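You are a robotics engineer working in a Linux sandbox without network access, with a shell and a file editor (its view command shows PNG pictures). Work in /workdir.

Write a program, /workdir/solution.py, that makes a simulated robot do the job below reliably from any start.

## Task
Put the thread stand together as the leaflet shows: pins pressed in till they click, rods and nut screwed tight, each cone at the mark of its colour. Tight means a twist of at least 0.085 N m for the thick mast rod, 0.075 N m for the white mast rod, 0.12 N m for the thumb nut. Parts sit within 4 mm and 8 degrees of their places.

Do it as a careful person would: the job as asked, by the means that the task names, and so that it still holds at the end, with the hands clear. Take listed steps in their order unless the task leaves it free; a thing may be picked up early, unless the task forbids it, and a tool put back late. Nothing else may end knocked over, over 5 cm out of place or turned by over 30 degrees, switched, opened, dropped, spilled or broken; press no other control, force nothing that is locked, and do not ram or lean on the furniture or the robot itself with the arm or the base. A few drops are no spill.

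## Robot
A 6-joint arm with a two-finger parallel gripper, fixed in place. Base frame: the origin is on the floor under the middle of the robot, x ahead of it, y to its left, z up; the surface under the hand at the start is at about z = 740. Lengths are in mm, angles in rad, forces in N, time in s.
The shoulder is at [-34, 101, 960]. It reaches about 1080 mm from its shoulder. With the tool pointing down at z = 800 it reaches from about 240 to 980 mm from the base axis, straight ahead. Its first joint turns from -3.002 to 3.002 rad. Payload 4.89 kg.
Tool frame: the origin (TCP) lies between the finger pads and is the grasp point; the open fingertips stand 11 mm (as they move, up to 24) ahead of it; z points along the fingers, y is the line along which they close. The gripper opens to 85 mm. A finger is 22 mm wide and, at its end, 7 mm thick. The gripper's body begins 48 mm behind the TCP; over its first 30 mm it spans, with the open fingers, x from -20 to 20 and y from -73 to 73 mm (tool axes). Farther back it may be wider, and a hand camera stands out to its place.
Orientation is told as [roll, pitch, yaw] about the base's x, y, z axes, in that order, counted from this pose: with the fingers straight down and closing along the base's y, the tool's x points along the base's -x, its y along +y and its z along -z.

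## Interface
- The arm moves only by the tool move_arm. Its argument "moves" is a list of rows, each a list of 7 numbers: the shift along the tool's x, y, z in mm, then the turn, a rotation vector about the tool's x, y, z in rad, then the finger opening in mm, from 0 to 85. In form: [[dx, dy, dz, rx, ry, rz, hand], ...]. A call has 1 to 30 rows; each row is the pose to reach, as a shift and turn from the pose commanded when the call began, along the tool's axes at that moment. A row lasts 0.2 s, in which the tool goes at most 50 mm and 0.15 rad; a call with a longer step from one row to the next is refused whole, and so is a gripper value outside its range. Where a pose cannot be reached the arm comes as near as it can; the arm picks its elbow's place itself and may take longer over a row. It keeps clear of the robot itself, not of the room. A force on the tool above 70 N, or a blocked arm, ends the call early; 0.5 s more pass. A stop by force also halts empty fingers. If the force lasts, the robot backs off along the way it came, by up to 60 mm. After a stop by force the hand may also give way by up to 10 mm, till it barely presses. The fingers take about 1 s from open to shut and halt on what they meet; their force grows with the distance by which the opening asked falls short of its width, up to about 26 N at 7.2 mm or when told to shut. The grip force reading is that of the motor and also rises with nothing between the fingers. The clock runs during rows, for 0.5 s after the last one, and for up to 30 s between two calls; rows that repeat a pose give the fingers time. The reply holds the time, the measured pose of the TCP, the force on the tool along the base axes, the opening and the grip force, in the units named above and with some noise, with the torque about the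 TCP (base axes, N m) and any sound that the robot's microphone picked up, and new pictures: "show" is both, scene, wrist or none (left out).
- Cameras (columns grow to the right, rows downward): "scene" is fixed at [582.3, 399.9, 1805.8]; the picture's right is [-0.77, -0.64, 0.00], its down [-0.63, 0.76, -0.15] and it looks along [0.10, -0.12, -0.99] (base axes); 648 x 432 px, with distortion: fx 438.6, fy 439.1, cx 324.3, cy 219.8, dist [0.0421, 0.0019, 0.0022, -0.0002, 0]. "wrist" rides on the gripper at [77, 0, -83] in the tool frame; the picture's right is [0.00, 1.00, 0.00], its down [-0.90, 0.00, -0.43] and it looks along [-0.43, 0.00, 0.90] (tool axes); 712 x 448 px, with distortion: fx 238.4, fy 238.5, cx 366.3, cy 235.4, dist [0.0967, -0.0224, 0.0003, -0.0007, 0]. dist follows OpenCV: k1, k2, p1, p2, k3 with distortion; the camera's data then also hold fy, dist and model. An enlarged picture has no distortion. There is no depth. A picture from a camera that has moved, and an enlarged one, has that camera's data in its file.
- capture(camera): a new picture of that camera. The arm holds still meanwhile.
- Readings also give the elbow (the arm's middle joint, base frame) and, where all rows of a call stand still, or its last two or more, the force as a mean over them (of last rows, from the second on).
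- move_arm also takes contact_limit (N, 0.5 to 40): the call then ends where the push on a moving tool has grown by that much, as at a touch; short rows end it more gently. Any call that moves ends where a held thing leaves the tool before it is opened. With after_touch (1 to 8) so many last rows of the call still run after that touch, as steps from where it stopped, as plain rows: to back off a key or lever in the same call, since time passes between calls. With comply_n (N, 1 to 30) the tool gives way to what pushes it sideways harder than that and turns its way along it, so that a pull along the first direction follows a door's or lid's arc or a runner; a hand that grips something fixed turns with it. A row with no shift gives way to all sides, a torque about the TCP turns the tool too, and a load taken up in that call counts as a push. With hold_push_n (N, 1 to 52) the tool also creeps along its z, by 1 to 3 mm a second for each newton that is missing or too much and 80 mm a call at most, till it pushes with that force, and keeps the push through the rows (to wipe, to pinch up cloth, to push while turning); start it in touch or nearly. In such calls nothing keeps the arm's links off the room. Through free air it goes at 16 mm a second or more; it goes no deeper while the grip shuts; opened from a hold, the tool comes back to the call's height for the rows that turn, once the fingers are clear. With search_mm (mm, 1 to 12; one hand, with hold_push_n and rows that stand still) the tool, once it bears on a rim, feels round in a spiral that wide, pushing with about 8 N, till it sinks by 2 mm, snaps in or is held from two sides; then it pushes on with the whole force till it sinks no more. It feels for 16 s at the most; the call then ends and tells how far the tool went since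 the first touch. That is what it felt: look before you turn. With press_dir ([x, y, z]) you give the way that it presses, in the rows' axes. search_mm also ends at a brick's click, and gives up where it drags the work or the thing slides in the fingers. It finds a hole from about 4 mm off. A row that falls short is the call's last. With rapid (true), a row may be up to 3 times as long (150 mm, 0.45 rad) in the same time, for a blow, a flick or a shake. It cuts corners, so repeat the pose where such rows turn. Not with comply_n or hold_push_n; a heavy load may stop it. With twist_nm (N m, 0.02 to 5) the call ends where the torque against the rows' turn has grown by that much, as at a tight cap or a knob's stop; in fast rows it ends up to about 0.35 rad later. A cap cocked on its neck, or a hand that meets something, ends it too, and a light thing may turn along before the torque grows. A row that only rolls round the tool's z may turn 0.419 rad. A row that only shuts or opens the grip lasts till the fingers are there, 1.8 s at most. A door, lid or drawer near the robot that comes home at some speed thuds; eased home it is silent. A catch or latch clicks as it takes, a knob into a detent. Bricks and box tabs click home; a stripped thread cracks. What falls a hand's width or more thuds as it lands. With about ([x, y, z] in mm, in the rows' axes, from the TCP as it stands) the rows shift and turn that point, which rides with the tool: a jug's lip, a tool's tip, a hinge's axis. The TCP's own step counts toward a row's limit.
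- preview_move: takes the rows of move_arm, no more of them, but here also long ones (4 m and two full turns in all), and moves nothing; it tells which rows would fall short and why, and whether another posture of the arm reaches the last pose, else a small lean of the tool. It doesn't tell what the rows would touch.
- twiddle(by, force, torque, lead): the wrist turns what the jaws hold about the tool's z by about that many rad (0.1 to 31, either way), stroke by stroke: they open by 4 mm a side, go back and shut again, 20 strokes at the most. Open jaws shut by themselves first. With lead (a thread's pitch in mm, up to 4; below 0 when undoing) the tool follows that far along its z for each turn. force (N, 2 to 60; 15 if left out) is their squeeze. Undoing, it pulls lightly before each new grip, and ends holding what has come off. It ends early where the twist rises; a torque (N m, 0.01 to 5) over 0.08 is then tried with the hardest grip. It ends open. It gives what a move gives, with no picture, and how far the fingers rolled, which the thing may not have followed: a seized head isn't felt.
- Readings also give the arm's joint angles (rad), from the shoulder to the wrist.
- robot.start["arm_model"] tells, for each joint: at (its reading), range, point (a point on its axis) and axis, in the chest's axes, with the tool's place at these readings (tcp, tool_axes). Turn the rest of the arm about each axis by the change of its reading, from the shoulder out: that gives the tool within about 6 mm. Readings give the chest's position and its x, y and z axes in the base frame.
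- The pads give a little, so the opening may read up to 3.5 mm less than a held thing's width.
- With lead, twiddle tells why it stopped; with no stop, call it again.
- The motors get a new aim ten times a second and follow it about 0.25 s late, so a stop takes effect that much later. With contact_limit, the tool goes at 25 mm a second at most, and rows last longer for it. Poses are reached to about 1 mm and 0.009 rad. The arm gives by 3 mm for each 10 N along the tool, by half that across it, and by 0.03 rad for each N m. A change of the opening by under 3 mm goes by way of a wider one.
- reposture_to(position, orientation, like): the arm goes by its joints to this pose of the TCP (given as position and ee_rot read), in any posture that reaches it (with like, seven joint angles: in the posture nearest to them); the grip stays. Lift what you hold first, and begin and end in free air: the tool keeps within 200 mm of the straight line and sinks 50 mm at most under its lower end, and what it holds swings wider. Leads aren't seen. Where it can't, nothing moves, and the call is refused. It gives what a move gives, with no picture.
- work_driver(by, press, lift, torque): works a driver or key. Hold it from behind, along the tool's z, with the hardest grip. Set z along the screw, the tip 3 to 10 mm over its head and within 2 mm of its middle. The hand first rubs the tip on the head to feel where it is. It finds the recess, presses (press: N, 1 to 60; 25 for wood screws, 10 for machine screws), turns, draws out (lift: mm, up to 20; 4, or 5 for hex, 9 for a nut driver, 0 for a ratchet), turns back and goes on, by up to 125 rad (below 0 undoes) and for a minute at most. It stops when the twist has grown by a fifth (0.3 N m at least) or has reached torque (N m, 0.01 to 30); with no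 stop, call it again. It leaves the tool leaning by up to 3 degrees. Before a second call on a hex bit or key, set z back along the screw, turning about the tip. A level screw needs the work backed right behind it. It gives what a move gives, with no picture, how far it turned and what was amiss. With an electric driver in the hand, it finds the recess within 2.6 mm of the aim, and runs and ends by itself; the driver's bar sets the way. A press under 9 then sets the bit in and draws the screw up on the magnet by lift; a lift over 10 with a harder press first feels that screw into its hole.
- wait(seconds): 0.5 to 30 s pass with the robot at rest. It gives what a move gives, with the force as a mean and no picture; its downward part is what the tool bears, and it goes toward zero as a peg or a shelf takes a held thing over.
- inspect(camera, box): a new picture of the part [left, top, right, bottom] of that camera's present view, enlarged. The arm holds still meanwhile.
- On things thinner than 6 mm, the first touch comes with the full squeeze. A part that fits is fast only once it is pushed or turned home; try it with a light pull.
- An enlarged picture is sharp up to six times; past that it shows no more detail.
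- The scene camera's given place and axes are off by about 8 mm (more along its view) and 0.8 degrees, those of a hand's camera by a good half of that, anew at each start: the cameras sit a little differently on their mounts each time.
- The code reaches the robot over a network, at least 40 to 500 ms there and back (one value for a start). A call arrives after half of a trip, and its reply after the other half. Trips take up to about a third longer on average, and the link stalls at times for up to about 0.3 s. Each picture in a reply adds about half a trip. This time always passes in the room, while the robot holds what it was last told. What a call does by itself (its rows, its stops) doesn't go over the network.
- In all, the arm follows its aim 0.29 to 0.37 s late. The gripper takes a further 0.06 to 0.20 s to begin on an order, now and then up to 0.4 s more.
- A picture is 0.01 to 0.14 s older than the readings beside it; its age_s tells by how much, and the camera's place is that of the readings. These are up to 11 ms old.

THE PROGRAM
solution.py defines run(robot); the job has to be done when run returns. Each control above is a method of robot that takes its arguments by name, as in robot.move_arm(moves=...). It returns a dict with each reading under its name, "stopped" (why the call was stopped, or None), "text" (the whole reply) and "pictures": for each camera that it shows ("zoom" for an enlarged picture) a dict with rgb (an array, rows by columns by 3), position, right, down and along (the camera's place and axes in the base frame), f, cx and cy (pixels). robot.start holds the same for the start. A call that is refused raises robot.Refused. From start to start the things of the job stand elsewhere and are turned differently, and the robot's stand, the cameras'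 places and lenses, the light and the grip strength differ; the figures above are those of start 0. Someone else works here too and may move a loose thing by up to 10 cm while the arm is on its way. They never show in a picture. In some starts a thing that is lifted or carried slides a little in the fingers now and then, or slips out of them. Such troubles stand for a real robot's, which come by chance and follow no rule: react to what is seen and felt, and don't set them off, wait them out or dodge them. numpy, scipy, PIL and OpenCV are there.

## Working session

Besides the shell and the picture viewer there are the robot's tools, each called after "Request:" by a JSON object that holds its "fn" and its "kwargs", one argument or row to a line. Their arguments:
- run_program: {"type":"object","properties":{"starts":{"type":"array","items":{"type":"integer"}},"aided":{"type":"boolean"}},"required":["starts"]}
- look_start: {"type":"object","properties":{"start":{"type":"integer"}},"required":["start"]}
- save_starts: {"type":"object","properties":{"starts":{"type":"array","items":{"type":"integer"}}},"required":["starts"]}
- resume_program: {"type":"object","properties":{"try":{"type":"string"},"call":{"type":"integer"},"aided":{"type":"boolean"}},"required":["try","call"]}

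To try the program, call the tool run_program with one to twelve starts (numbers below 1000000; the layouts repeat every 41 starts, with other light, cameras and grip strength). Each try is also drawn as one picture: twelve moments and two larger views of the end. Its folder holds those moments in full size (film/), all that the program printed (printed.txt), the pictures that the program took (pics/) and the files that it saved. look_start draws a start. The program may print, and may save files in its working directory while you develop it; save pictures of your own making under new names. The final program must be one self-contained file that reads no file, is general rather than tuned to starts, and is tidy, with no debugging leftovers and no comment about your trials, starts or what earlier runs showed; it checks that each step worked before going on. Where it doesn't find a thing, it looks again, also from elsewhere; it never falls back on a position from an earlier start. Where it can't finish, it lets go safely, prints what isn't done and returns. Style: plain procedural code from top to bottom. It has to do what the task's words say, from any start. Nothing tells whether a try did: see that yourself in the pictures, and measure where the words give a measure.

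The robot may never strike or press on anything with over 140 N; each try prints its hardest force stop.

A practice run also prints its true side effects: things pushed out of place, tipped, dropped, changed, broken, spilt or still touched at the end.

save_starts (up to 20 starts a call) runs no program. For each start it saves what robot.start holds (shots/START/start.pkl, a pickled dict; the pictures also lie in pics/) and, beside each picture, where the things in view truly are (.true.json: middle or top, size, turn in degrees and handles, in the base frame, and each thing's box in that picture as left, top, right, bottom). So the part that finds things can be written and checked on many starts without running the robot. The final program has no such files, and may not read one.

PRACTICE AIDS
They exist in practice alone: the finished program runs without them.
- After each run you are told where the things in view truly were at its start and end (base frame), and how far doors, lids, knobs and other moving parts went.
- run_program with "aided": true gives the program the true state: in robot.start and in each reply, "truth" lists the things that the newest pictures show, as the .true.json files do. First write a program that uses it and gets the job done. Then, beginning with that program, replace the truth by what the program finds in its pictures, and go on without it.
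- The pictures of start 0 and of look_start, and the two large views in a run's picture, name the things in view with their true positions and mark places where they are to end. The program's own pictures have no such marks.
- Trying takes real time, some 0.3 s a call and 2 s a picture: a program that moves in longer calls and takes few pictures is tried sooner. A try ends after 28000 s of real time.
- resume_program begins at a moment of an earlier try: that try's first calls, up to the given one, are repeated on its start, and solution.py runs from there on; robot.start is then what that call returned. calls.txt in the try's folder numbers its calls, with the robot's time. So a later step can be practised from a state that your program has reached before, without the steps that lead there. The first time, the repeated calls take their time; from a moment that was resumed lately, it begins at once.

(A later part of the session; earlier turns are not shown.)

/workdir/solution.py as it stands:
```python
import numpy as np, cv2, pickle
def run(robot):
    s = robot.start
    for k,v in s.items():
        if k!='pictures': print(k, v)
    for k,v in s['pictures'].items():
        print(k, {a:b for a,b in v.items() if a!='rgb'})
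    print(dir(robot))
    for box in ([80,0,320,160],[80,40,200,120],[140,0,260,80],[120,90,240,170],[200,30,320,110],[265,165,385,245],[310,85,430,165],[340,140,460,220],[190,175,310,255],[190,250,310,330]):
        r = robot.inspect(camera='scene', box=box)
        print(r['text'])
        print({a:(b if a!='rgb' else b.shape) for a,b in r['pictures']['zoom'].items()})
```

View /workdir/tmp/a.png

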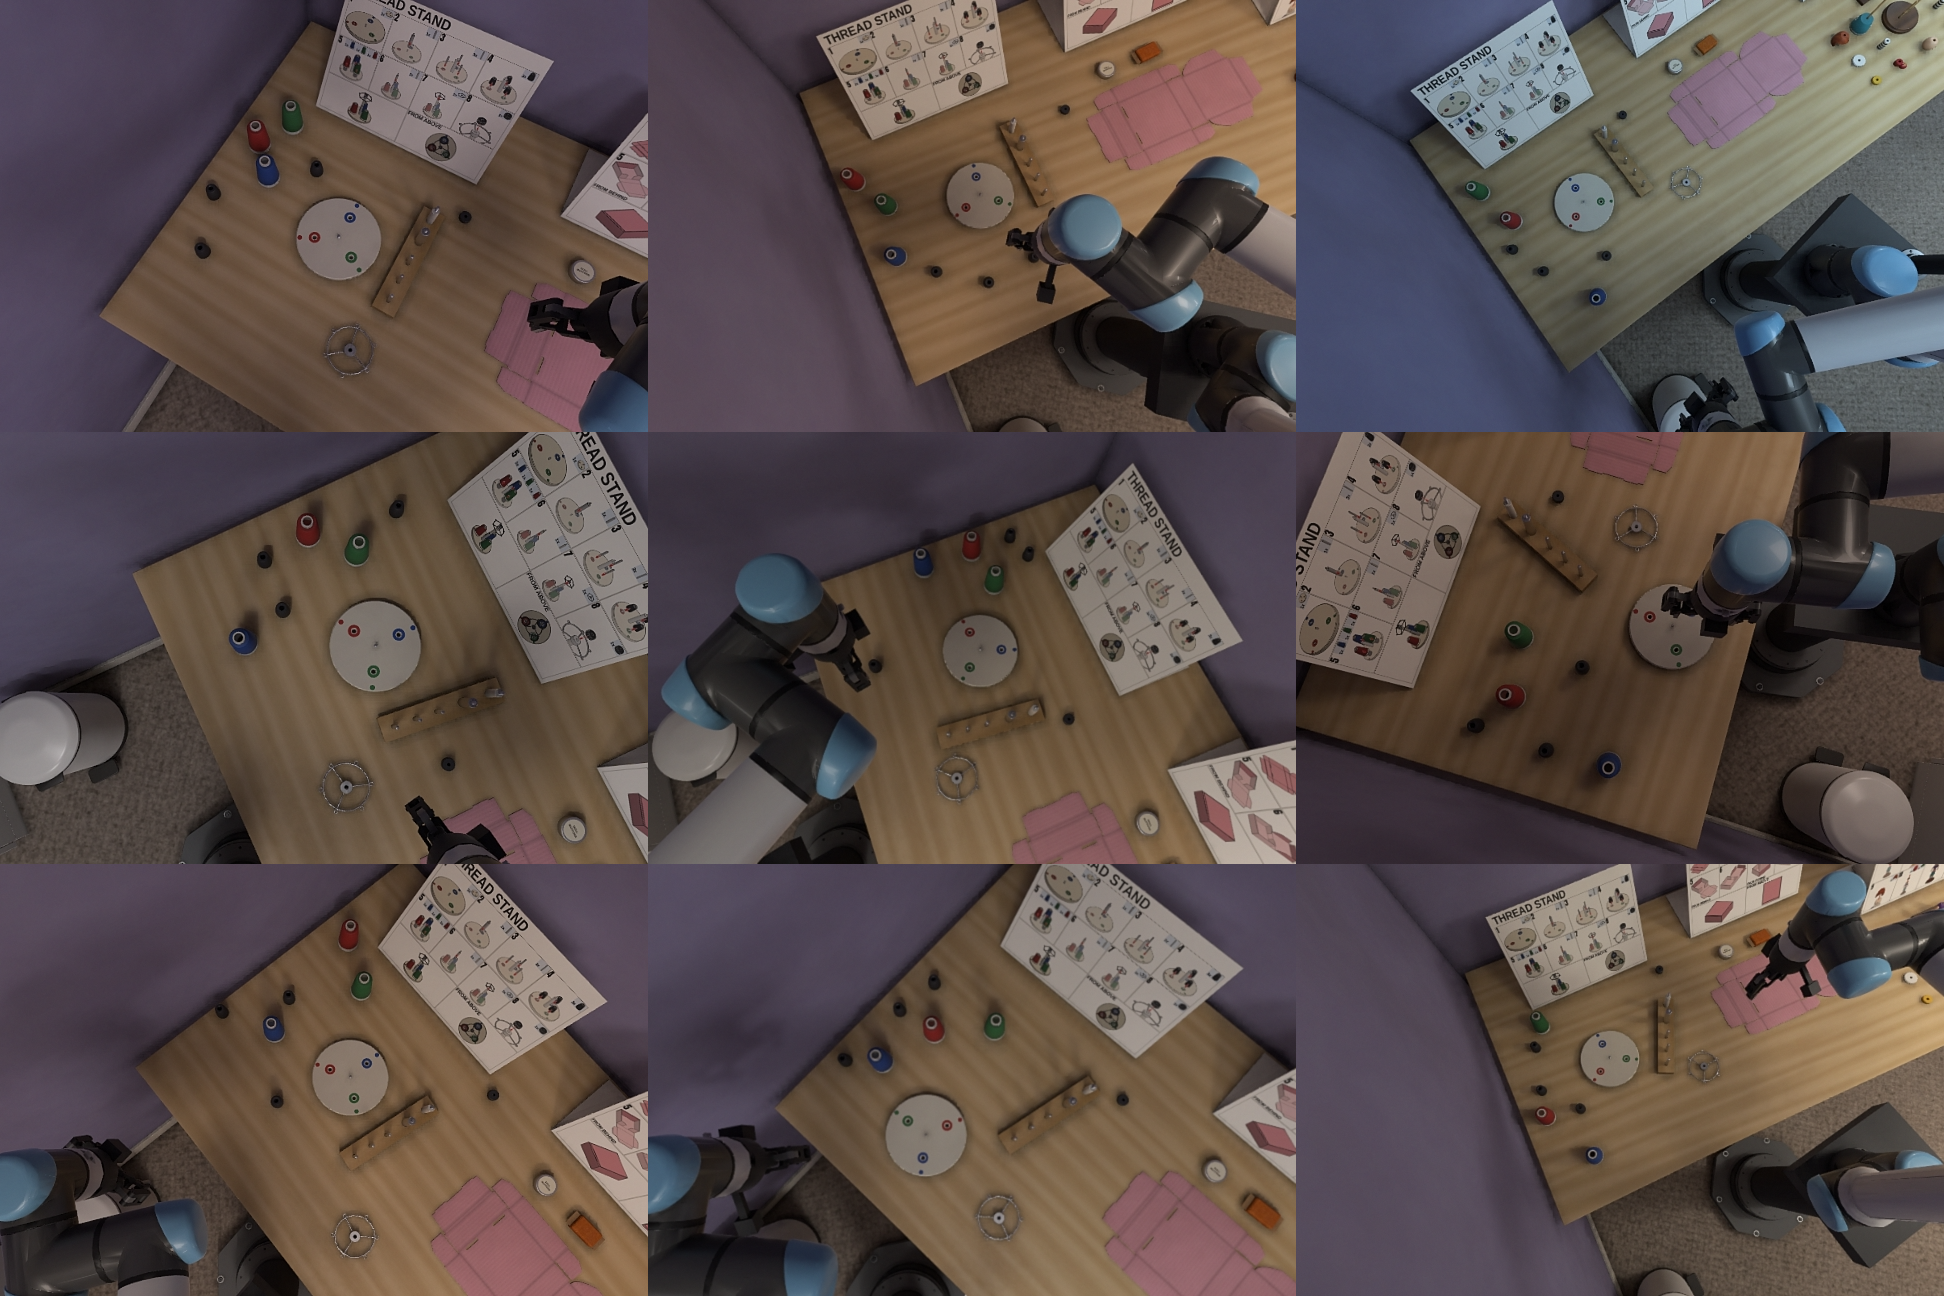

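View /workdir/tmp/b.png

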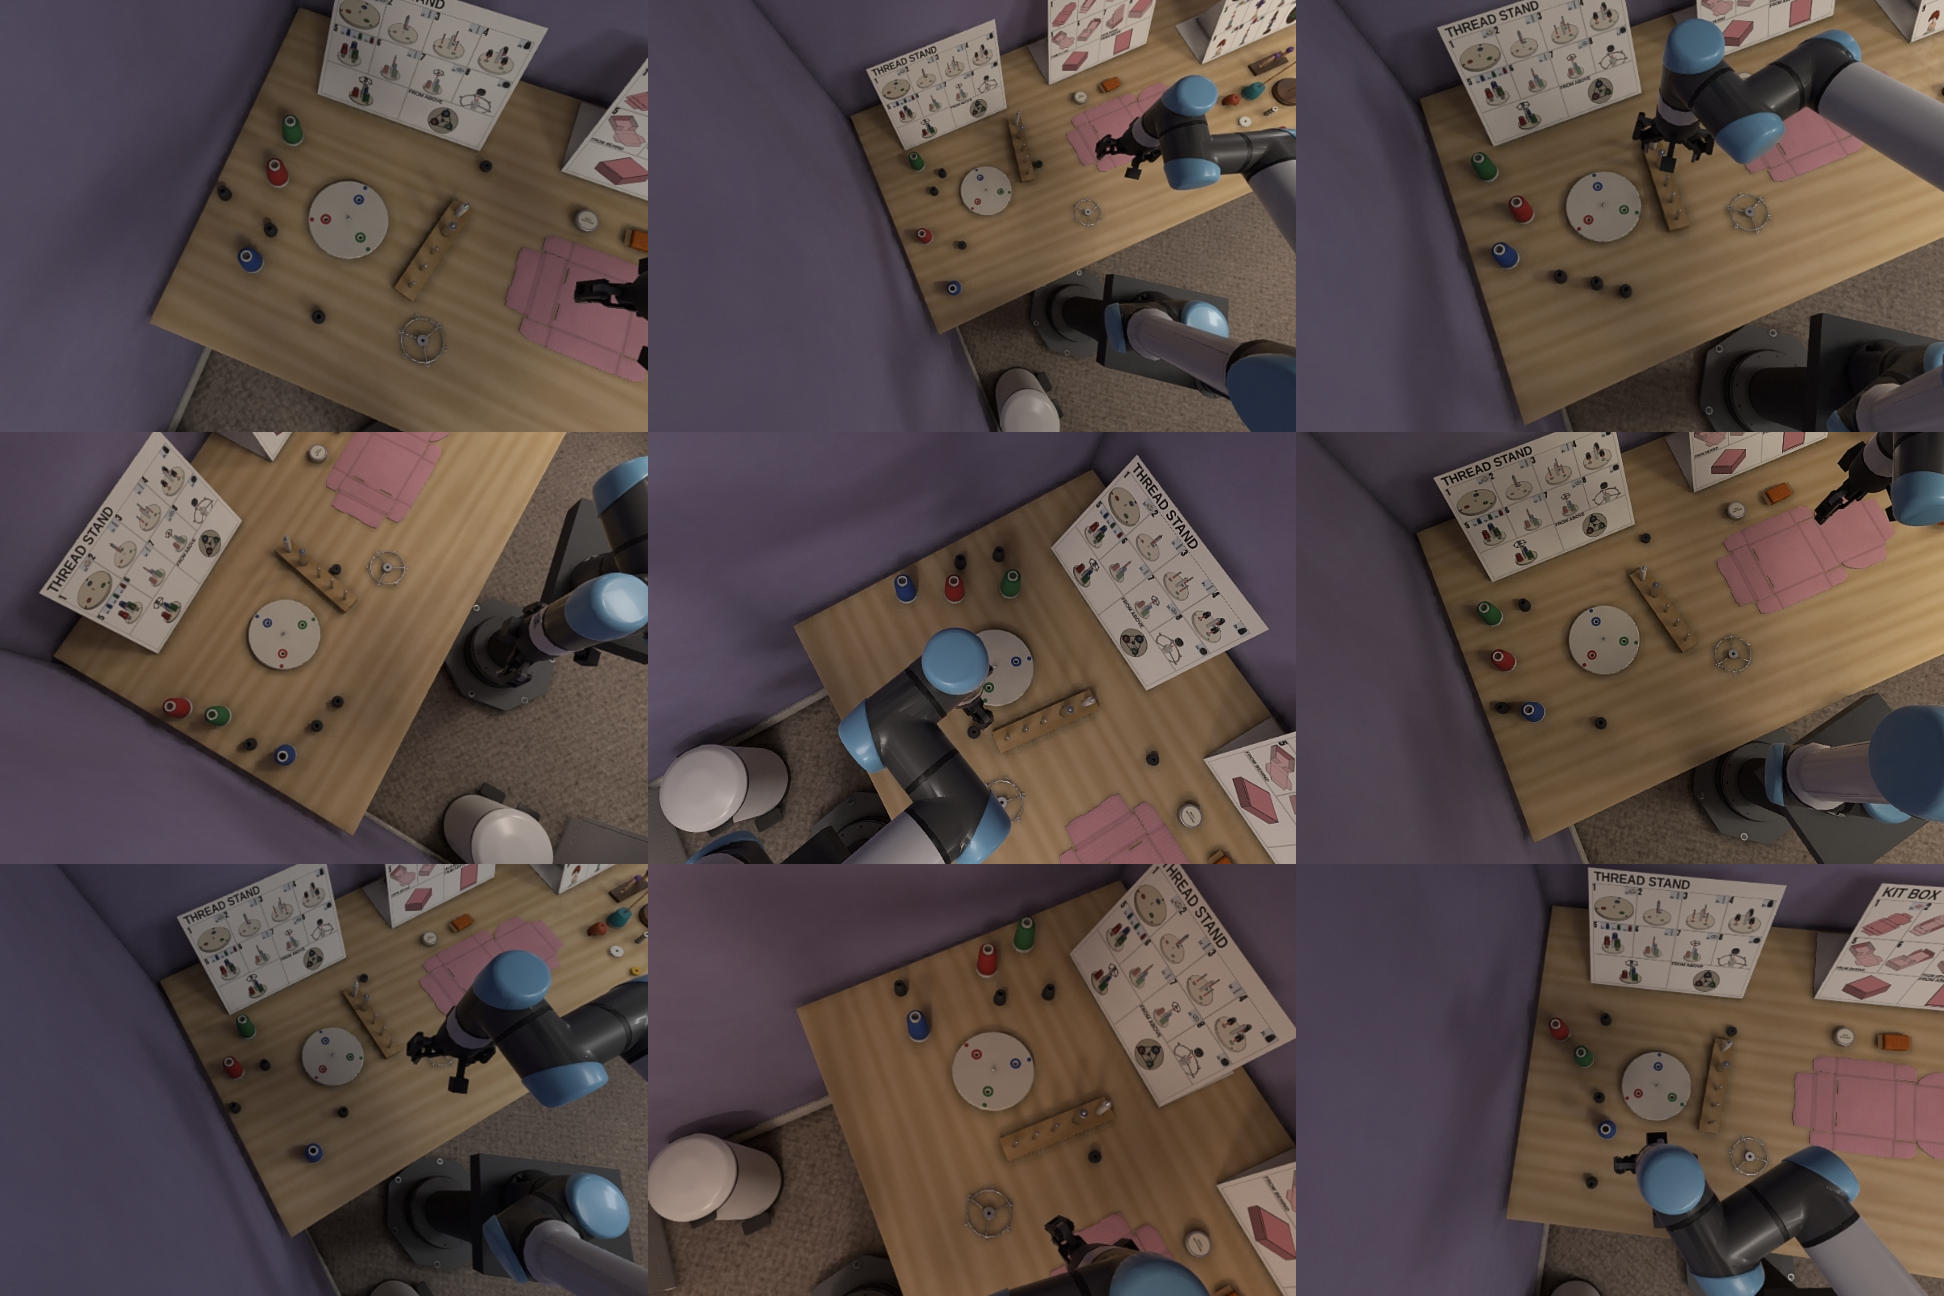

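```bash
cd /workdir; python3 - <<'EOF'
import json,pickle,numpy as np
for s in range(20):
    d=pickle.load(open(f'shots/{s}/start.pkl','rb'))
    t=json.load(open(f'shots/{s}/pics/000_scene.true.json'))['things']
    m=d['arm_model']
    p0=np.array(m['point'][0])
    print(s,m['point'][0],m['axis'][0],np.round(m['at'],2), d['chest axes'][0])
    print('   ',[(x['name'].replace('thread ','').replace('cone holder','H').replace('spool pin','P')[:5],int(np.hypot(*(np.array(x['centre'][:2])-p0[:2])))) for x in t if 'pink' not in x['name']])
    print('   ',[(x['name'],x['size'],x['yaw'],x['foot_top_z']) for x in t if 'block' in x['name'] or 'base' in x['name']])
EOF
```

```text
0 [60.0, 0.0, 0.0] [0.0, 0.0, 1.0] [0.75 0.24 0.   1.64 1.88 1.57 0.75] [1.0, -0.0002, 0.0]
    [('stand', 713), ('H', 605), ('red c', 892), ('H', 751), ('green', 923), ('H', 904), ('blue ', 712), ('guide', 487), ('P', 572), ('P', 614), ('P', 656), ('thick', 709), ('white', 762), ('thumb', 808)]
    [('thread stand base', [184.0, 184.0, 28.0], -109.0, [740.0, 768.0])]
1 [60.0, 0.0, 0.0] [0.0, 0.0, 1.0] [-0.4  -0.01  0.    1.74  1.74  1.57 -0.4 ] [1.0, -0.0002, 0.0]
    [('stand', 686), ('H', 859), ('red c', 948), ('H', 853), ('green', 982), ('H', 744), ('blue ', 859), ('guide', 451), ('P', 546), ('P', 588), ('P', 629), ('thick', 680), ('white', 732), ('thumb', 762)]
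    [('thread stand base', [184.0, 184.0, 28.0], -99.0, [740.0, 768.0])]
2 [60.0, 0.0, 0.0] [0.0, 0.0, 1.0] [ 1.08 -0.    0.    1.79  1.78  1.57  1.08] [1.0, 0.0, 0.0]
    [('stand', 688), ('H', 479), ('red c', 1006), ('H', 709), ('green', 895), ('H', 568), ('blue ', 821), ('guide', 380), ('P', 556), ('P', 598), ('P', 640), ('thick', 693), ('white', 745), ('thumb', 713), ('pin b', 650)]
    [('thread stand base', [184.0, 184.0, 28.0], -66.0, [740.0, 768.0]), ('pin block', [50.0, 250.0, 20.0], -54.0, [740.0, 760.0])]
3 [60.0, 0.0, 0.0] [0.0, 0.0, 1.0] [1.09 0.06 0.   1.82 1.89 1.57 1.09] [1.0, -0.0002, 0.0]
    [('stand', 742), ('H', 930), ('red c', 941), ('H', 833), ('green', 1060), ('H', 645), ('blue ', 674), ('guide', 478), ('thick', 722), ('white', 773), ('thumb', 771)]
    [('thread stand base', [184.0, 184.0, 28.0], -104.0, [740.0, 768.0])]
4 [60.0, 0.0, 0.0] [0.0, 0.0, 1.0] [-0.09  0.01  0.    1.83  1.84  1.57 -0.09] [1.0, -0.0002, 0.0]
    [('stand', 719), ('H', 735), ('red c', 899), ('H', 832), ('green', 884), ('H', 998), ('blue ', 661), ('guide', 446), ('P', 596), ('P', 632), ('P', 670), ('thick', 717), ('white', 765), ('thumb', 609)]
    [('thread stand base', [184.0, 184.0, 28.0], -99.0, [740.0, 768.0])]
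5 [60.0, 0.0, 0.0] [0.0, 0.0, 1.0] [0.4  0.05 0.   1.77 1.82 1.57 0.4 ] [1.0, -0.0002, 0.0]
    [('stand', 715), ('H', 564), ('red c', 942), ('H', 1005), ('green', 884), ('H', 1028), ('blue ', 851), ('guide', 457), ('P', 506), ('P', 545), ('P', 585), ('thick', 634), ('white', 684), ('thumb', 746), ('pin b', 594)]
    [('thread stand base', [184.0, 184.0, 28.0], -121.0, [740.0, 768.0]), ('pin block', [50.0, 250.0, 20.0], -105.0, [740.0, 760.0])]
6 [60.0, 0.0, 0.0] [0.0, 0.0, 1.0] [-1.52 -0.06  0.    2.03  1.96  1.57 -1.52] [1.0, 0.0, 0.0]
    [('stand', 473), ('H', 800), ('red c', 832), ('H', 919), ('green', 796), ('H', 678), ('blue ', 699), ('guide', 568), ('P', 666), ('P', 702), ('P', 740), ('thick', 785), ('white', 833), ('thumb', 753), ('pin b', 748)]
    [('thread stand base', [184.0, 184.0, 28.0], 46.0, [740.0, 768.0]), ('pin block', [50.0, 250.0, 20.0], 146.0, [740.0, 760.0])]
7 [60.0, 0.0, 0.0] [0.0, 0.0, 1.0] [ 0.95 -0.01  0.    2.    1.98  1.57  0.95] [1.0, 0.0, 0.0]
    [('stand', 638), ('H', 550), ('red c', 976), ('H', 809), ('green', 859), ('H', 782), ('blue ', 723), ('guide', 311), ('P', 504), ('P', 544), ('thick', 593), ('white', 643), ('thumb', 777)]
    [('thread stand base', [184.0, 184.0, 28.0], -99.0, [740.0, 768.0])]
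8 [60.0, 0.0, 0.0] [0.0, 0.0, 1.0] [-0.29  0.02  0.    1.84  1.86  1.57 -0.29] [1.0, 0.0, 0.0]
    [('stand', 557), ('H', 913), ('red c', 795), ('H', 837), ('green', 840), ('H', 717), ('blue ', 712), ('guide', 464), ('P', 625), ('P', 666), ('P', 707), ('thick', 758), ('white', 810), ('thumb', 851)]
    [('thread stand base', [184.0, 184.0, 28.0], 72.0, [740.0, 768.0])]
9 [60.0, 0.0, 0.0] [0.0, 0.0, 1.0] [-0.28  0.09  0.    1.78  1.87  1.57 -0.28] [1.0, 0.0, 0.0]
    [('stand', 757), ('H', 914), ('red c', 875), ('H', 985), ('green', 1004), ('H', 782), ('blue ', 715), ('guide', 498), ('P', 594), ('P', 619), ('P', 646), ('thick', 683), ('white', 721), ('thumb', 835)]
    [('thread stand base', [184.0, 184.0, 28.0], -97.0, [740.0, 768.0])]
10 [60.0, 0.0, 0.0] [0.0, 0.0, 1.0] [-0.35  0.01  0.    1.83  1.84  1.57 -0.35] [1.0, 0.0, 0.0]
    [('stand', 729), ('H', 562), ('red c', 892), ('H', 786), ('green', 974), ('H', 921), ('blue ', 750), ('guide', 426), ('P', 544), ('P', 576), ('P', 609), ('thick', 651), ('white', 695), ('thumb', 818)]
    [('thread stand base', [184.0, 184.0, 28.0], -106.0, [740.0, 768.0])]
11 [60.0, 0.0, 0.0] [0.0, 0.0, 1.0] [ 0.28 -0.07  0.    1.96  1.89  1.57  0.28] [1.0, 0.0, 0.0]
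    [('stand', 665), ('H', 640), ('red c', 772), ('H', 818), ('green', 928), ('H', 832), ('blue ', 630), ('guide', 375), ('P', 606), ('P', 646), ('P', 688), ('thick', 739), ('white', 790), ('thumb', 613)]
    [('thread stand base', [184.0, 184.0, 28.0], -54.0, [740.0, 768.0])]
12 [60.0, 0.0, 0.0] [0.0, 0.0, 1.0] [0.82 0.26 0.   1.63 1.89 1.57 0.82] [1.0, 0.0, 0.0]
    [('stand', 697), ('H', 623), ('red c', 858), ('H', 708), ('green', 997), ('H', 554), ('blue ', 842), ('guide', 435), ('P', 535), ('P', 572), ('P', 612), ('thick', 661), ('white', 710), ('thumb', 677), ('pin b', 621)]
    [('thread stand base', [184.0, 184.0, 28.0], -60.0, [740.0, 768.0]), ('pin block', [50.0, 250.0, 20.0], -62.0, [740.0, 760.0])]
13 [60.0, 0.0, 0.0] [0.0, 0.0, 1.0] [ 0.57 -0.26  0.    2.09  1.83  1.57  0.57] [1.0, -0.0002, 0.0]
    [('stand', 790), ('H', 706), ('red c', 1078), ('H', 778), ('green', 990), ('H', 942), ('blue ', 875), ('guide', 517), ('P', 628), ('P', 661), ('P', 696), ('thick', 740), ('white', 785), ('thumb', 652)]
    [('thread stand base', [184.0, 184.0, 28.0], -103.0, [740.0, 768.0])]
14 [60.0, 0.0, 0.0] [0.0, 0.0, 1.0] [0.01 0.02 0.   1.85 1.87 1.57 0.01] [1.0, -0.0002, 0.0]
    [('stand', 631), ('H', 888), ('red c', 752), ('H', 832), ('green', 822), ('H', 480), ('blue ', 719), ('guide', 429), ('P', 520), ('P', 563), ('P', 607), ('thick', 660), ('white', 713), ('thumb', 777), ('pin b', 616)]
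    [('thread stand base', [184.0, 184.0, 28.0], -115.0, [740.0, 768.0]), ('pin block', [50.0, 250.0, 20.0], -105.0, [740.0, 760.0])]
15 [60.0, 0.0, 0.0] [0.0, 0.0, 1.0] [-0.71  0.09  0.    1.65  1.75  1.57 -0.71] [1.0, -0.0002, 0.0]
    [('stand', 638), ('H', 559), ('red c', 840), ('H', 867), ('green', 926), ('H', 808), ('blue ', 728), ('guide', 369), ('P', 475), ('P', 519), ('P', 563), ('thick', 618), ('white', 672), ('thumb', 761)]
    [('thread stand base', [184.0, 184.0, 28.0], -99.0, [740.0, 768.0])]
16 [60.0, 0.0, 0.0] [0.0, 0.0, 1.0] [ 0.6  -0.27  0.    1.95  1.69  1.57  0.6 ] [1.0, 0.0, 0.0]
    [('stand', 641), ('H', 523), ('red c', 862), ('H', 814), ('green', 899), ('H', 791), ('blue ', 564), ('guide', 458), ('P', 541), ('P', 586), ('P', 631), ('thick', 686), ('white', 741), ('thumb', 779), ('pin b', 641)]
    [('thread stand base', [184.0, 184.0, 28.0], -59.0, [740.0, 768.0]), ('pin block', [50.0, 250.0, 20.0], -54.0, [740.0, 760.0])]
17 [60.0, 0.0, 0.0] [0.0, 0.0, 1.0] [-0.31 -0.    0.    1.79  1.79  1.57 -0.31] [1.0, 0.0, 0.0]
    [('stand', 719), ('H', 850), ('red c', 957), ('H', 952), ('green', 1053), ('H', 889), ('blue ', 754), ('guide', 459), ('P', 599), ('P', 638), ('P', 678), ('thick', 728), ('white', 779), ('thumb', 703)]
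    [('thread stand base', [184.0, 184.0, 28.0], -107.0, [740.0, 768.0])]
18 [60.0, 0.0, 0.0] [0.0, 0.0, 1.0] [0.52 0.25 0.   1.59 1.84 1.57 0.52] [1.0, -0.0002, 0.0]
    [('stand', 719), ('H', 947), ('red c', 995), ('H', 790), ('green', 897), ('H', 662), ('blue ', 715), ('guide', 445), ('P', 566), ('P', 601), ('P', 638), ('thick', 684), ('white', 732), ('thumb', 772), ('pin b', 647)]
    [('thread stand base', [184.0, 184.0, 28.0], -99.0, [740.0, 768.0]), ('pin block', [50.0, 250.0, 20.0], -104.0, [740.0, 760.0])]
19 [60.0, 0.0, 0.0] [0.0, 0.0, 1.0] [1.33 0.31 0.   1.59 1.9  1.57 1.33] [1.0, 0.0, 0.0]
    [('stand', 672), ('H', 892), ('red c', 949), ('H', 849), ('green', 869), ('H', 950), ('blue ', 755), ('guide', 402), ('P', 573), ('P', 614), ('P', 655), ('thick', 706), ('white', 759), ('thumb', 655)]
    [('thread stand base', [184.0, 184.0, 28.0], -72.0, [740.0, 768.0])]
```

View /workdir/runs/001_start0/film.png

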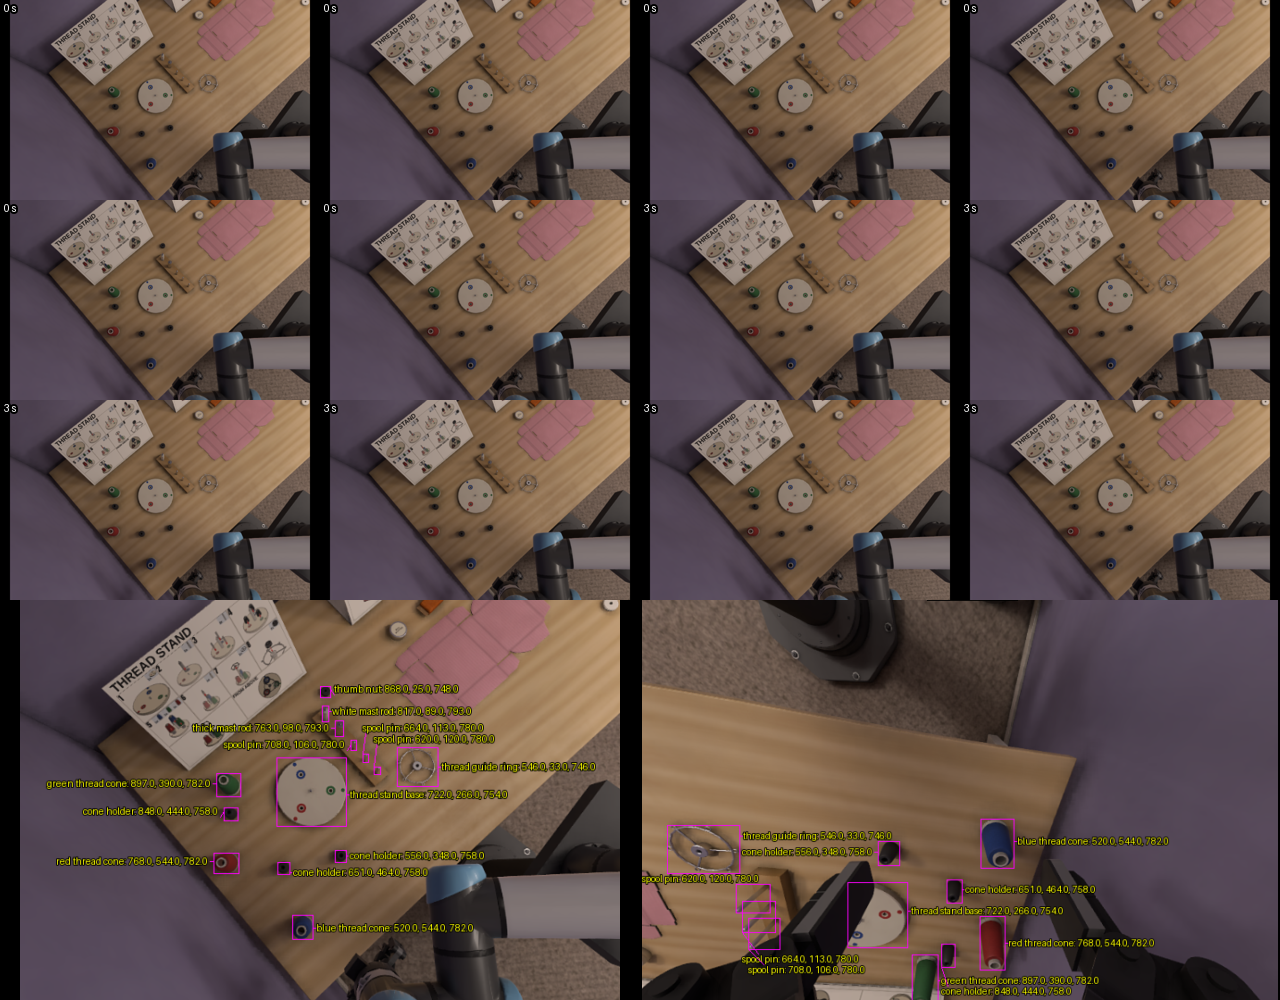

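```bash
cd /workdir; mkdir -p dev; cat > dev/lib0.py <<'EOF'
import numpy as np, cv2, pickle
from scipy.spatial.transform import Rotation as Rot
np.set_printoptions(precision=2, suppress=True, linewidth=160)
R0=np.diag([-1.,1,-1])
S={}
def rot_of(rpy): return Rot.from_euler('xyz',rpy).as_matrix()@R0
def down(yaw,tilt=0.): return Rot.from_euler('ZY',[yaw,-tilt]).as_matrix()@R0
def note(r,tag=''):
    S['r']=r
    if 'position' in r:
        S['p']=np.array(r['position'],float); S['R']=rot_of(r['ee_rot'])
    return r
def show(tag,r=None):
    r=r or S['r']
    std=('time_s','position','ee_rot','wrist_force','ft_torque','gripper_width','grasp_force','joint angles','elbow','chest')
    extra=[l for l in r['text'].split('\n') if not l.startswith(std)]
    print(f"[{S['n']}] {tag}: t={r['time_s']} p={r['position']} e={r['ee_rot']} F={r['wrist_force']} T={r['ft_torque']} w={r['gripper_width']} g={r['grasp_force']} stop={r['stopped']} {extra}",flush=True)
def call(name,**kw):
    S['n']+=1
    return note(getattr(S['robot'],name)(**kw))
def init(robot):
    S['robot']=robot; S['grip']=85.; S['n']=0; note(robot.start); S['log']=[]
def goto(p,R=None,grip=None,step=45.,turn=0.14,hold=0,**kw):
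    p=np.array(p,float); R=S['R'] if R is None else R
    if grip is not None: S['grip']=grip
    for _ in range(5):
        d=S['R'].T@(p-S['p']); w=Rot.from_matrix(S['R'].T@R).as_rotvec()
        n=int(max(1,np.ceil(np.linalg.norm(d)/step),np.ceil(np.linalg.norm(w)/turn)))
        rows=[[*map(float,d*k/n),*map(float,w*k/n),S['grip']] for k in range(1,n+1)]
        rows+=[rows[-1]]*hold
        r=call('move_arm',moves=rows[:30],**kw)
        if len(rows)<=30 or r['stopped']: break
    return r
def fine(p,R=None,grip=None,**kw):
    R=S['R'] if R is None else R
    goto(p,R,grip,**kw); return goto(p,R)
def grip(w,n=1):
    S['grip']=w
    return call('move_arm',moves=[[0,0,0,0,0,0,w]]*n)
def keep(r,tag):
    S['log'].append((tag,r)); pickle.dump(S['log'],open('log.pkl','wb')); return r
def snap(tag='',cam='wrist'):
    S['n']+=1
    r=S['robot'].capture(camera=cam); keep(r,tag); return r['pictures'][cam]
def project(c,P):
    d=np.atleast_2d(P)-c['position']; x=d@c['right']/(d@c['along']); y=d@c['down']/(d@c['along'])
    if 'dist' in c:
        k1,k2,p1,p2,k3=c['dist']; r2=x*x+y*y; g=1+k1*r2+k2*r2*r2+k3*r2**3
        x,y=x*g+2*p1*x*y+p2*(r2+2*x*x), y*g+p1*(r2+2*y*y)+2*p2*x*y
    return np.stack([c['f']*x+c['cx'],c.get('fy',c['f'])*y+c['cy']],-1)
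def wristcam():
    c=dict(S['robot'].start['pictures']['wrist']); s=S['robot'].start
    Rs=rot_of(s['ee_rot']); ps=np.array(s['position']); M=S['R']@Rs.T
    c['position']=S['p']+M@(c['position']-ps)
    for k in ('right','down','along'): c[k]=M@c[k]
    return c
def zoom(P,half=60,tag='',cam='wrist'):
    c=wristcam() if cam=='wrist' else S['robot'].start['pictures']['scene']
    u,v=project(c,np.array(P,float))[0]; H,W=c['rgb'].shape[:2]; hh=half*H/W
    u=np.clip(u,half,W-half); v=np.clip(v,hh,H-hh)
    S['n']+=1
    r=S['robot'].inspect(camera=cam,box=[int(u-half),int(v-hh),int(u+half),int(v+hh)]); keep(r,tag); return r['pictures']['zoom']
def truth(name,r=None):
    r=r or S['robot'].start
    return [t for t in r['truth'] if name in t['name']]
EOF
cat > dev/e1.py <<'EOF'
def run(robot):
    init(robot)
    b=np.array([722,266,756.])
    def at(p,yaw,tilt=0,g=85):
        R=down(yaw,tilt); goto(p,R,g); show('go'); print(np.array(p)-S['p'], S['r']['joint angles']); goto(p,R); show('fine')
    at([600,330,1000],0.)
    at([722,266,900],0.); snap('base'); zoom(b,120); zoom(b,60)
    at([722,266,810],0.); snap('base'); zoom(b,100); zoom(b,60)
    at([722,266,900],1.5); snap('base'); zoom(b,120)
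    at([722,266,900],-1.5); snap('base'); zoom(b,120)
    at([722,266,900],0.)
    at([800,220,960],0.,0.35); snap('leaflet')
    r=robot.inspect(camera='wrist',box=[216,140,516,330]); print(r.keys())
    at([740,100,900],0.)
    at([740,100,900],-1.73); snap('rack'); zoom([790,94,800],100); zoom([660,113,800],100); zoom([817,89,835],60); zoom([763,98,835],60)
    at([868,25,900],0.)
    at([868,25,790],0.); snap('nut'); zoom([868,25,748],60)
    at([868,25,900],0.)
    at([546,33,900],0.)
    at([546,33,800],0.); snap('ring'); zoom([546,33,748],120); zoom([546,33,748],60)
    at([546,33,900],0.)
    at([556,348,900],0.)
    at([520,348,800],0.); snap('holder'); zoom([556,348,758],60)
    at([520,348,900],0.)
    at([520,480,870],0.8); snap('cone'); zoom([520,544,790],100)
EOF
cat dev/lib0.py dev/e1.py > solution.py
```

```text
(no output)
```

Request:
{"fn": "run_program", "kwargs": {
  "starts": [0],
  "aided": true
}}

```text
start 0: the program ran to its end; ended at 71 s after 64 calls; force stops 0; side effects: none; picture: runs/003_start0/film.png
truly, at the start (base frame, mm): thread stand base middle [722.0, 266.0, 754.0], turned -109.0 degrees; cone holder middle [556.0, 348.0, 758.0], turned 118.0 degrees; red thread cone middle [768.0, 544.0, 782.0], turned 131.0 degrees; cone holder middle [651.0, 464.0, 758.0], turned -66.0 degrees; green thread cone middle [897.0, 390.0, 782.0], turned -51.0 degrees; cone holder middle [848.0, 444.0, 758.0], turned 137.0 degrees; blue thread cone middle [520.0, 544.0, 782.0], turned 170.0 degrees; thread guide ring middle [546.0, 33.0, 746.0], turned -34.0 degrees; spool pin middle [620.0, 120.0, 780.0], turned -99.0 degrees; spool pin middle [664.0, 113.0, 780.0], turned -99.0 degrees; spool pin middle [708.0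, 106.0, 780.0], turned -99.0 degrees; thick mast rod middle [763.0, 98.0, 793.0], turned -99.0 degrees; white mast rod middle [817.0, 89.0, 793.0], turned -99.0 degrees; thumb nut middle [868.0, 25.0, 748.0], turned 148.0 degrees
truly, at the end (base frame, mm): thread stand base middle [722.0, 266.0, 754.0], turned -109.0 degrees; cone holder middle [556.0, 348.0, 758.0], turned 118.0 degrees; red thread cone middle [768.0, 544.0, 782.0], turned 131.0 degrees; cone holder middle [651.0, 464.0, 758.0], turned -66.0 degrees; green thread cone middle [897.0, 390.0, 782.0], turned -51.0 degrees; cone holder middle [848.0, 444.0, 758.0], turned 137.0 degrees; blue thread cone middle [520.0, 544.0, 782.0], turned 170.0 degrees; thread guide ring middle [546.0, 33.0, 746.0], turned -34.0 degrees; spool pin middle [620.0, 120.0, 780.0], turned -99.0 degrees; spool pin middle [664.0, 113.0, 780.0], turned -99.0 degrees; spool pin middle [708.0, 106.0, 780.0], turned -99.0 degrees; thick mast rod middle [763.0, 98.0, 793.0], turned -99.0 degrees; white mast rod middle [817.0, 89.0, 793.0], turned -99.0 degrees; thumb nut middle [938.0, -22.0, 748.0], turned 156.0 degrees; pin block middle [718.0, 105.0, 750.0], turned -99.0 degrees
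truly, parts that move: pink kit box inner wall turns from 90 (shut) to 0 (open) degrees: 0 at the start, 0 to 0 on the way, 0 at the end; pink kit box left front ear turns from 90 (shut) to 0 (open) degrees: -0 at the start, -0 to -0 on the way, -0 at the end; pink kit box right front ear turns from 90 (shut) to 0 (open) degrees: -0 at the start, -0 to -0 on the way, -0 at the end
 [-0.213, 0.339, 0.0, 2.189, 2.527, 1.576, -0.216]
[46] fine: t=54.0 p=[546.1, 32.7, 800.8] e=[0.002, -0.007, -0.003] F=[0.1, 0.0, -0.3] T=[-0.04, 0.01, -0.01] w=85.3 g=0.1 stop=None ["joints allow a turn about the tool's z of: [3.142, -2.793]"]
[50] go: t=56.2 p=[547.5, 34.0, 900.7] e=[-0.005, 0.0, -0.004] F=[1.5, -0.3, 0.7] T=[-0.01, 0.01, 0.02] w=85.3 g=0.1 stop=None ["joints allow a turn about the tool's z of: [3.142, -2.793]"]
[-1.5 -1.  -0.7] [-0.206, 0.14, 0.0, 2.086, 2.224, 1.576, -0.202]
[51] fine: t=57.2 p=[546.9, 33.3, 899.3] e=[0.004, 0.007, 0.005] F=[0.0, -0.6, 1.2] T=[0.01, -0.01, -0.03] w=85.3 g=0.1 stop=None ["joints allow a turn about the tool's z of: [3.142, -2.793]"]
[52] go: t=60.3 p=[555.2, 346.3, 899.6] e=[-0.002, -0.004, 0.003] F=[-1.0, -0.6, 0.2] T=[0.01, 0.0, 0.02] w=85.3 g=0.0 stop=None ["joints allow a turn about the tool's z of: [2.618, -3.316]"]
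[0.8 1.7 0.4] [0.387, 0.384, 0.0, 1.759, 2.147, 1.573, 0.386]
[53] fine: t=61.3 p=[556.0, 348.4, 900.7] e=[0.005, 0.003, -0.005] F=[-0.2, 0.2, 0.6] T=[0.01, -0.01, -0.03] w=85.3 g=0.0 stop=None ["joints allow a turn about the tool's z of: [2.618, -3.316]"]
[54] go: t=63.5 p=[520.4, 348.9, 800.7] e=[-0.002, -0.003, 0.002] F=[-0.2, 0.1, 0.1] T=[-0.01, 0.04, -0.01] w=85.3 g=0.2 stop=None ["joints allow a turn about the tool's z of: [2.618, -3.316]"]
[-0.4 -0.9 -0.7] [0.415, 0.49, 0.0, 1.922, 2.414, 1.573, 0.414]
[55] fine: t=64.5 p=[520.1, 347.6, 800.7] e=[-0.002, -0.003, 0.003] F=[-0.9, -0.3, -0.4] T=[-0.01, 0.0, -0.01] w=85.3 g=0.0 stop=None ["joints allow a turn about the tool's z of: [2.618, -3.316]"]
[58] go: t=66.5 p=[519.5, 347.9, 899.3] e=[0.002, 0.005, -0.007] F=[-0.4, -0.4, -0.1] T=[0.03, 0.02, 0.02] w=85.3 g=0.1 stop=None ["joints allow a turn about the tool's z of: [2.618, -3.316]"]
[0.5 0.1 0.7] [0.412, 0.328, 0.0, 1.84, 2.162, 1.567, 0.417]
[59] fine: t=67.5 p=[520.2, 348.6, 900.0] e=[-0.005, 0.0, 0.004] F=[0.5, -0.1, -0.2] T=[0.01, -0.03, 0.02] w=85.3 g=0.0 stop=None ["joints allow a turn about the tool's z of: [2.618, -3.316]"]
[60] go: t=69.5 p=[520.9, 479.5, 869.8] e=[-0.004, -0.002, 0.801] F=[-0.8, 1.0, -0.3] T=[-0.02, -0.03, -0.01] w=85.3 g=0.0 stop=None ["joints allow a turn about the tool's z of: [3.142, -2.793]"]
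[-0.9  0.5  0.2] [0.602, 0.546, 0.0, 1.595, 2.143, 1.573, -0.197]
[61] fine: t=70.5 p=[520.5, 479.9, 870.0] e=[0.009, 0.004, 0.798] F=[0.2, 0.4, -0.9] T=[0.0, -0.01, 0.03] w=85.3 g=0.1 stop=None ["joints allow a turn about the tool's z of: [3.142, -2.793]"]
```

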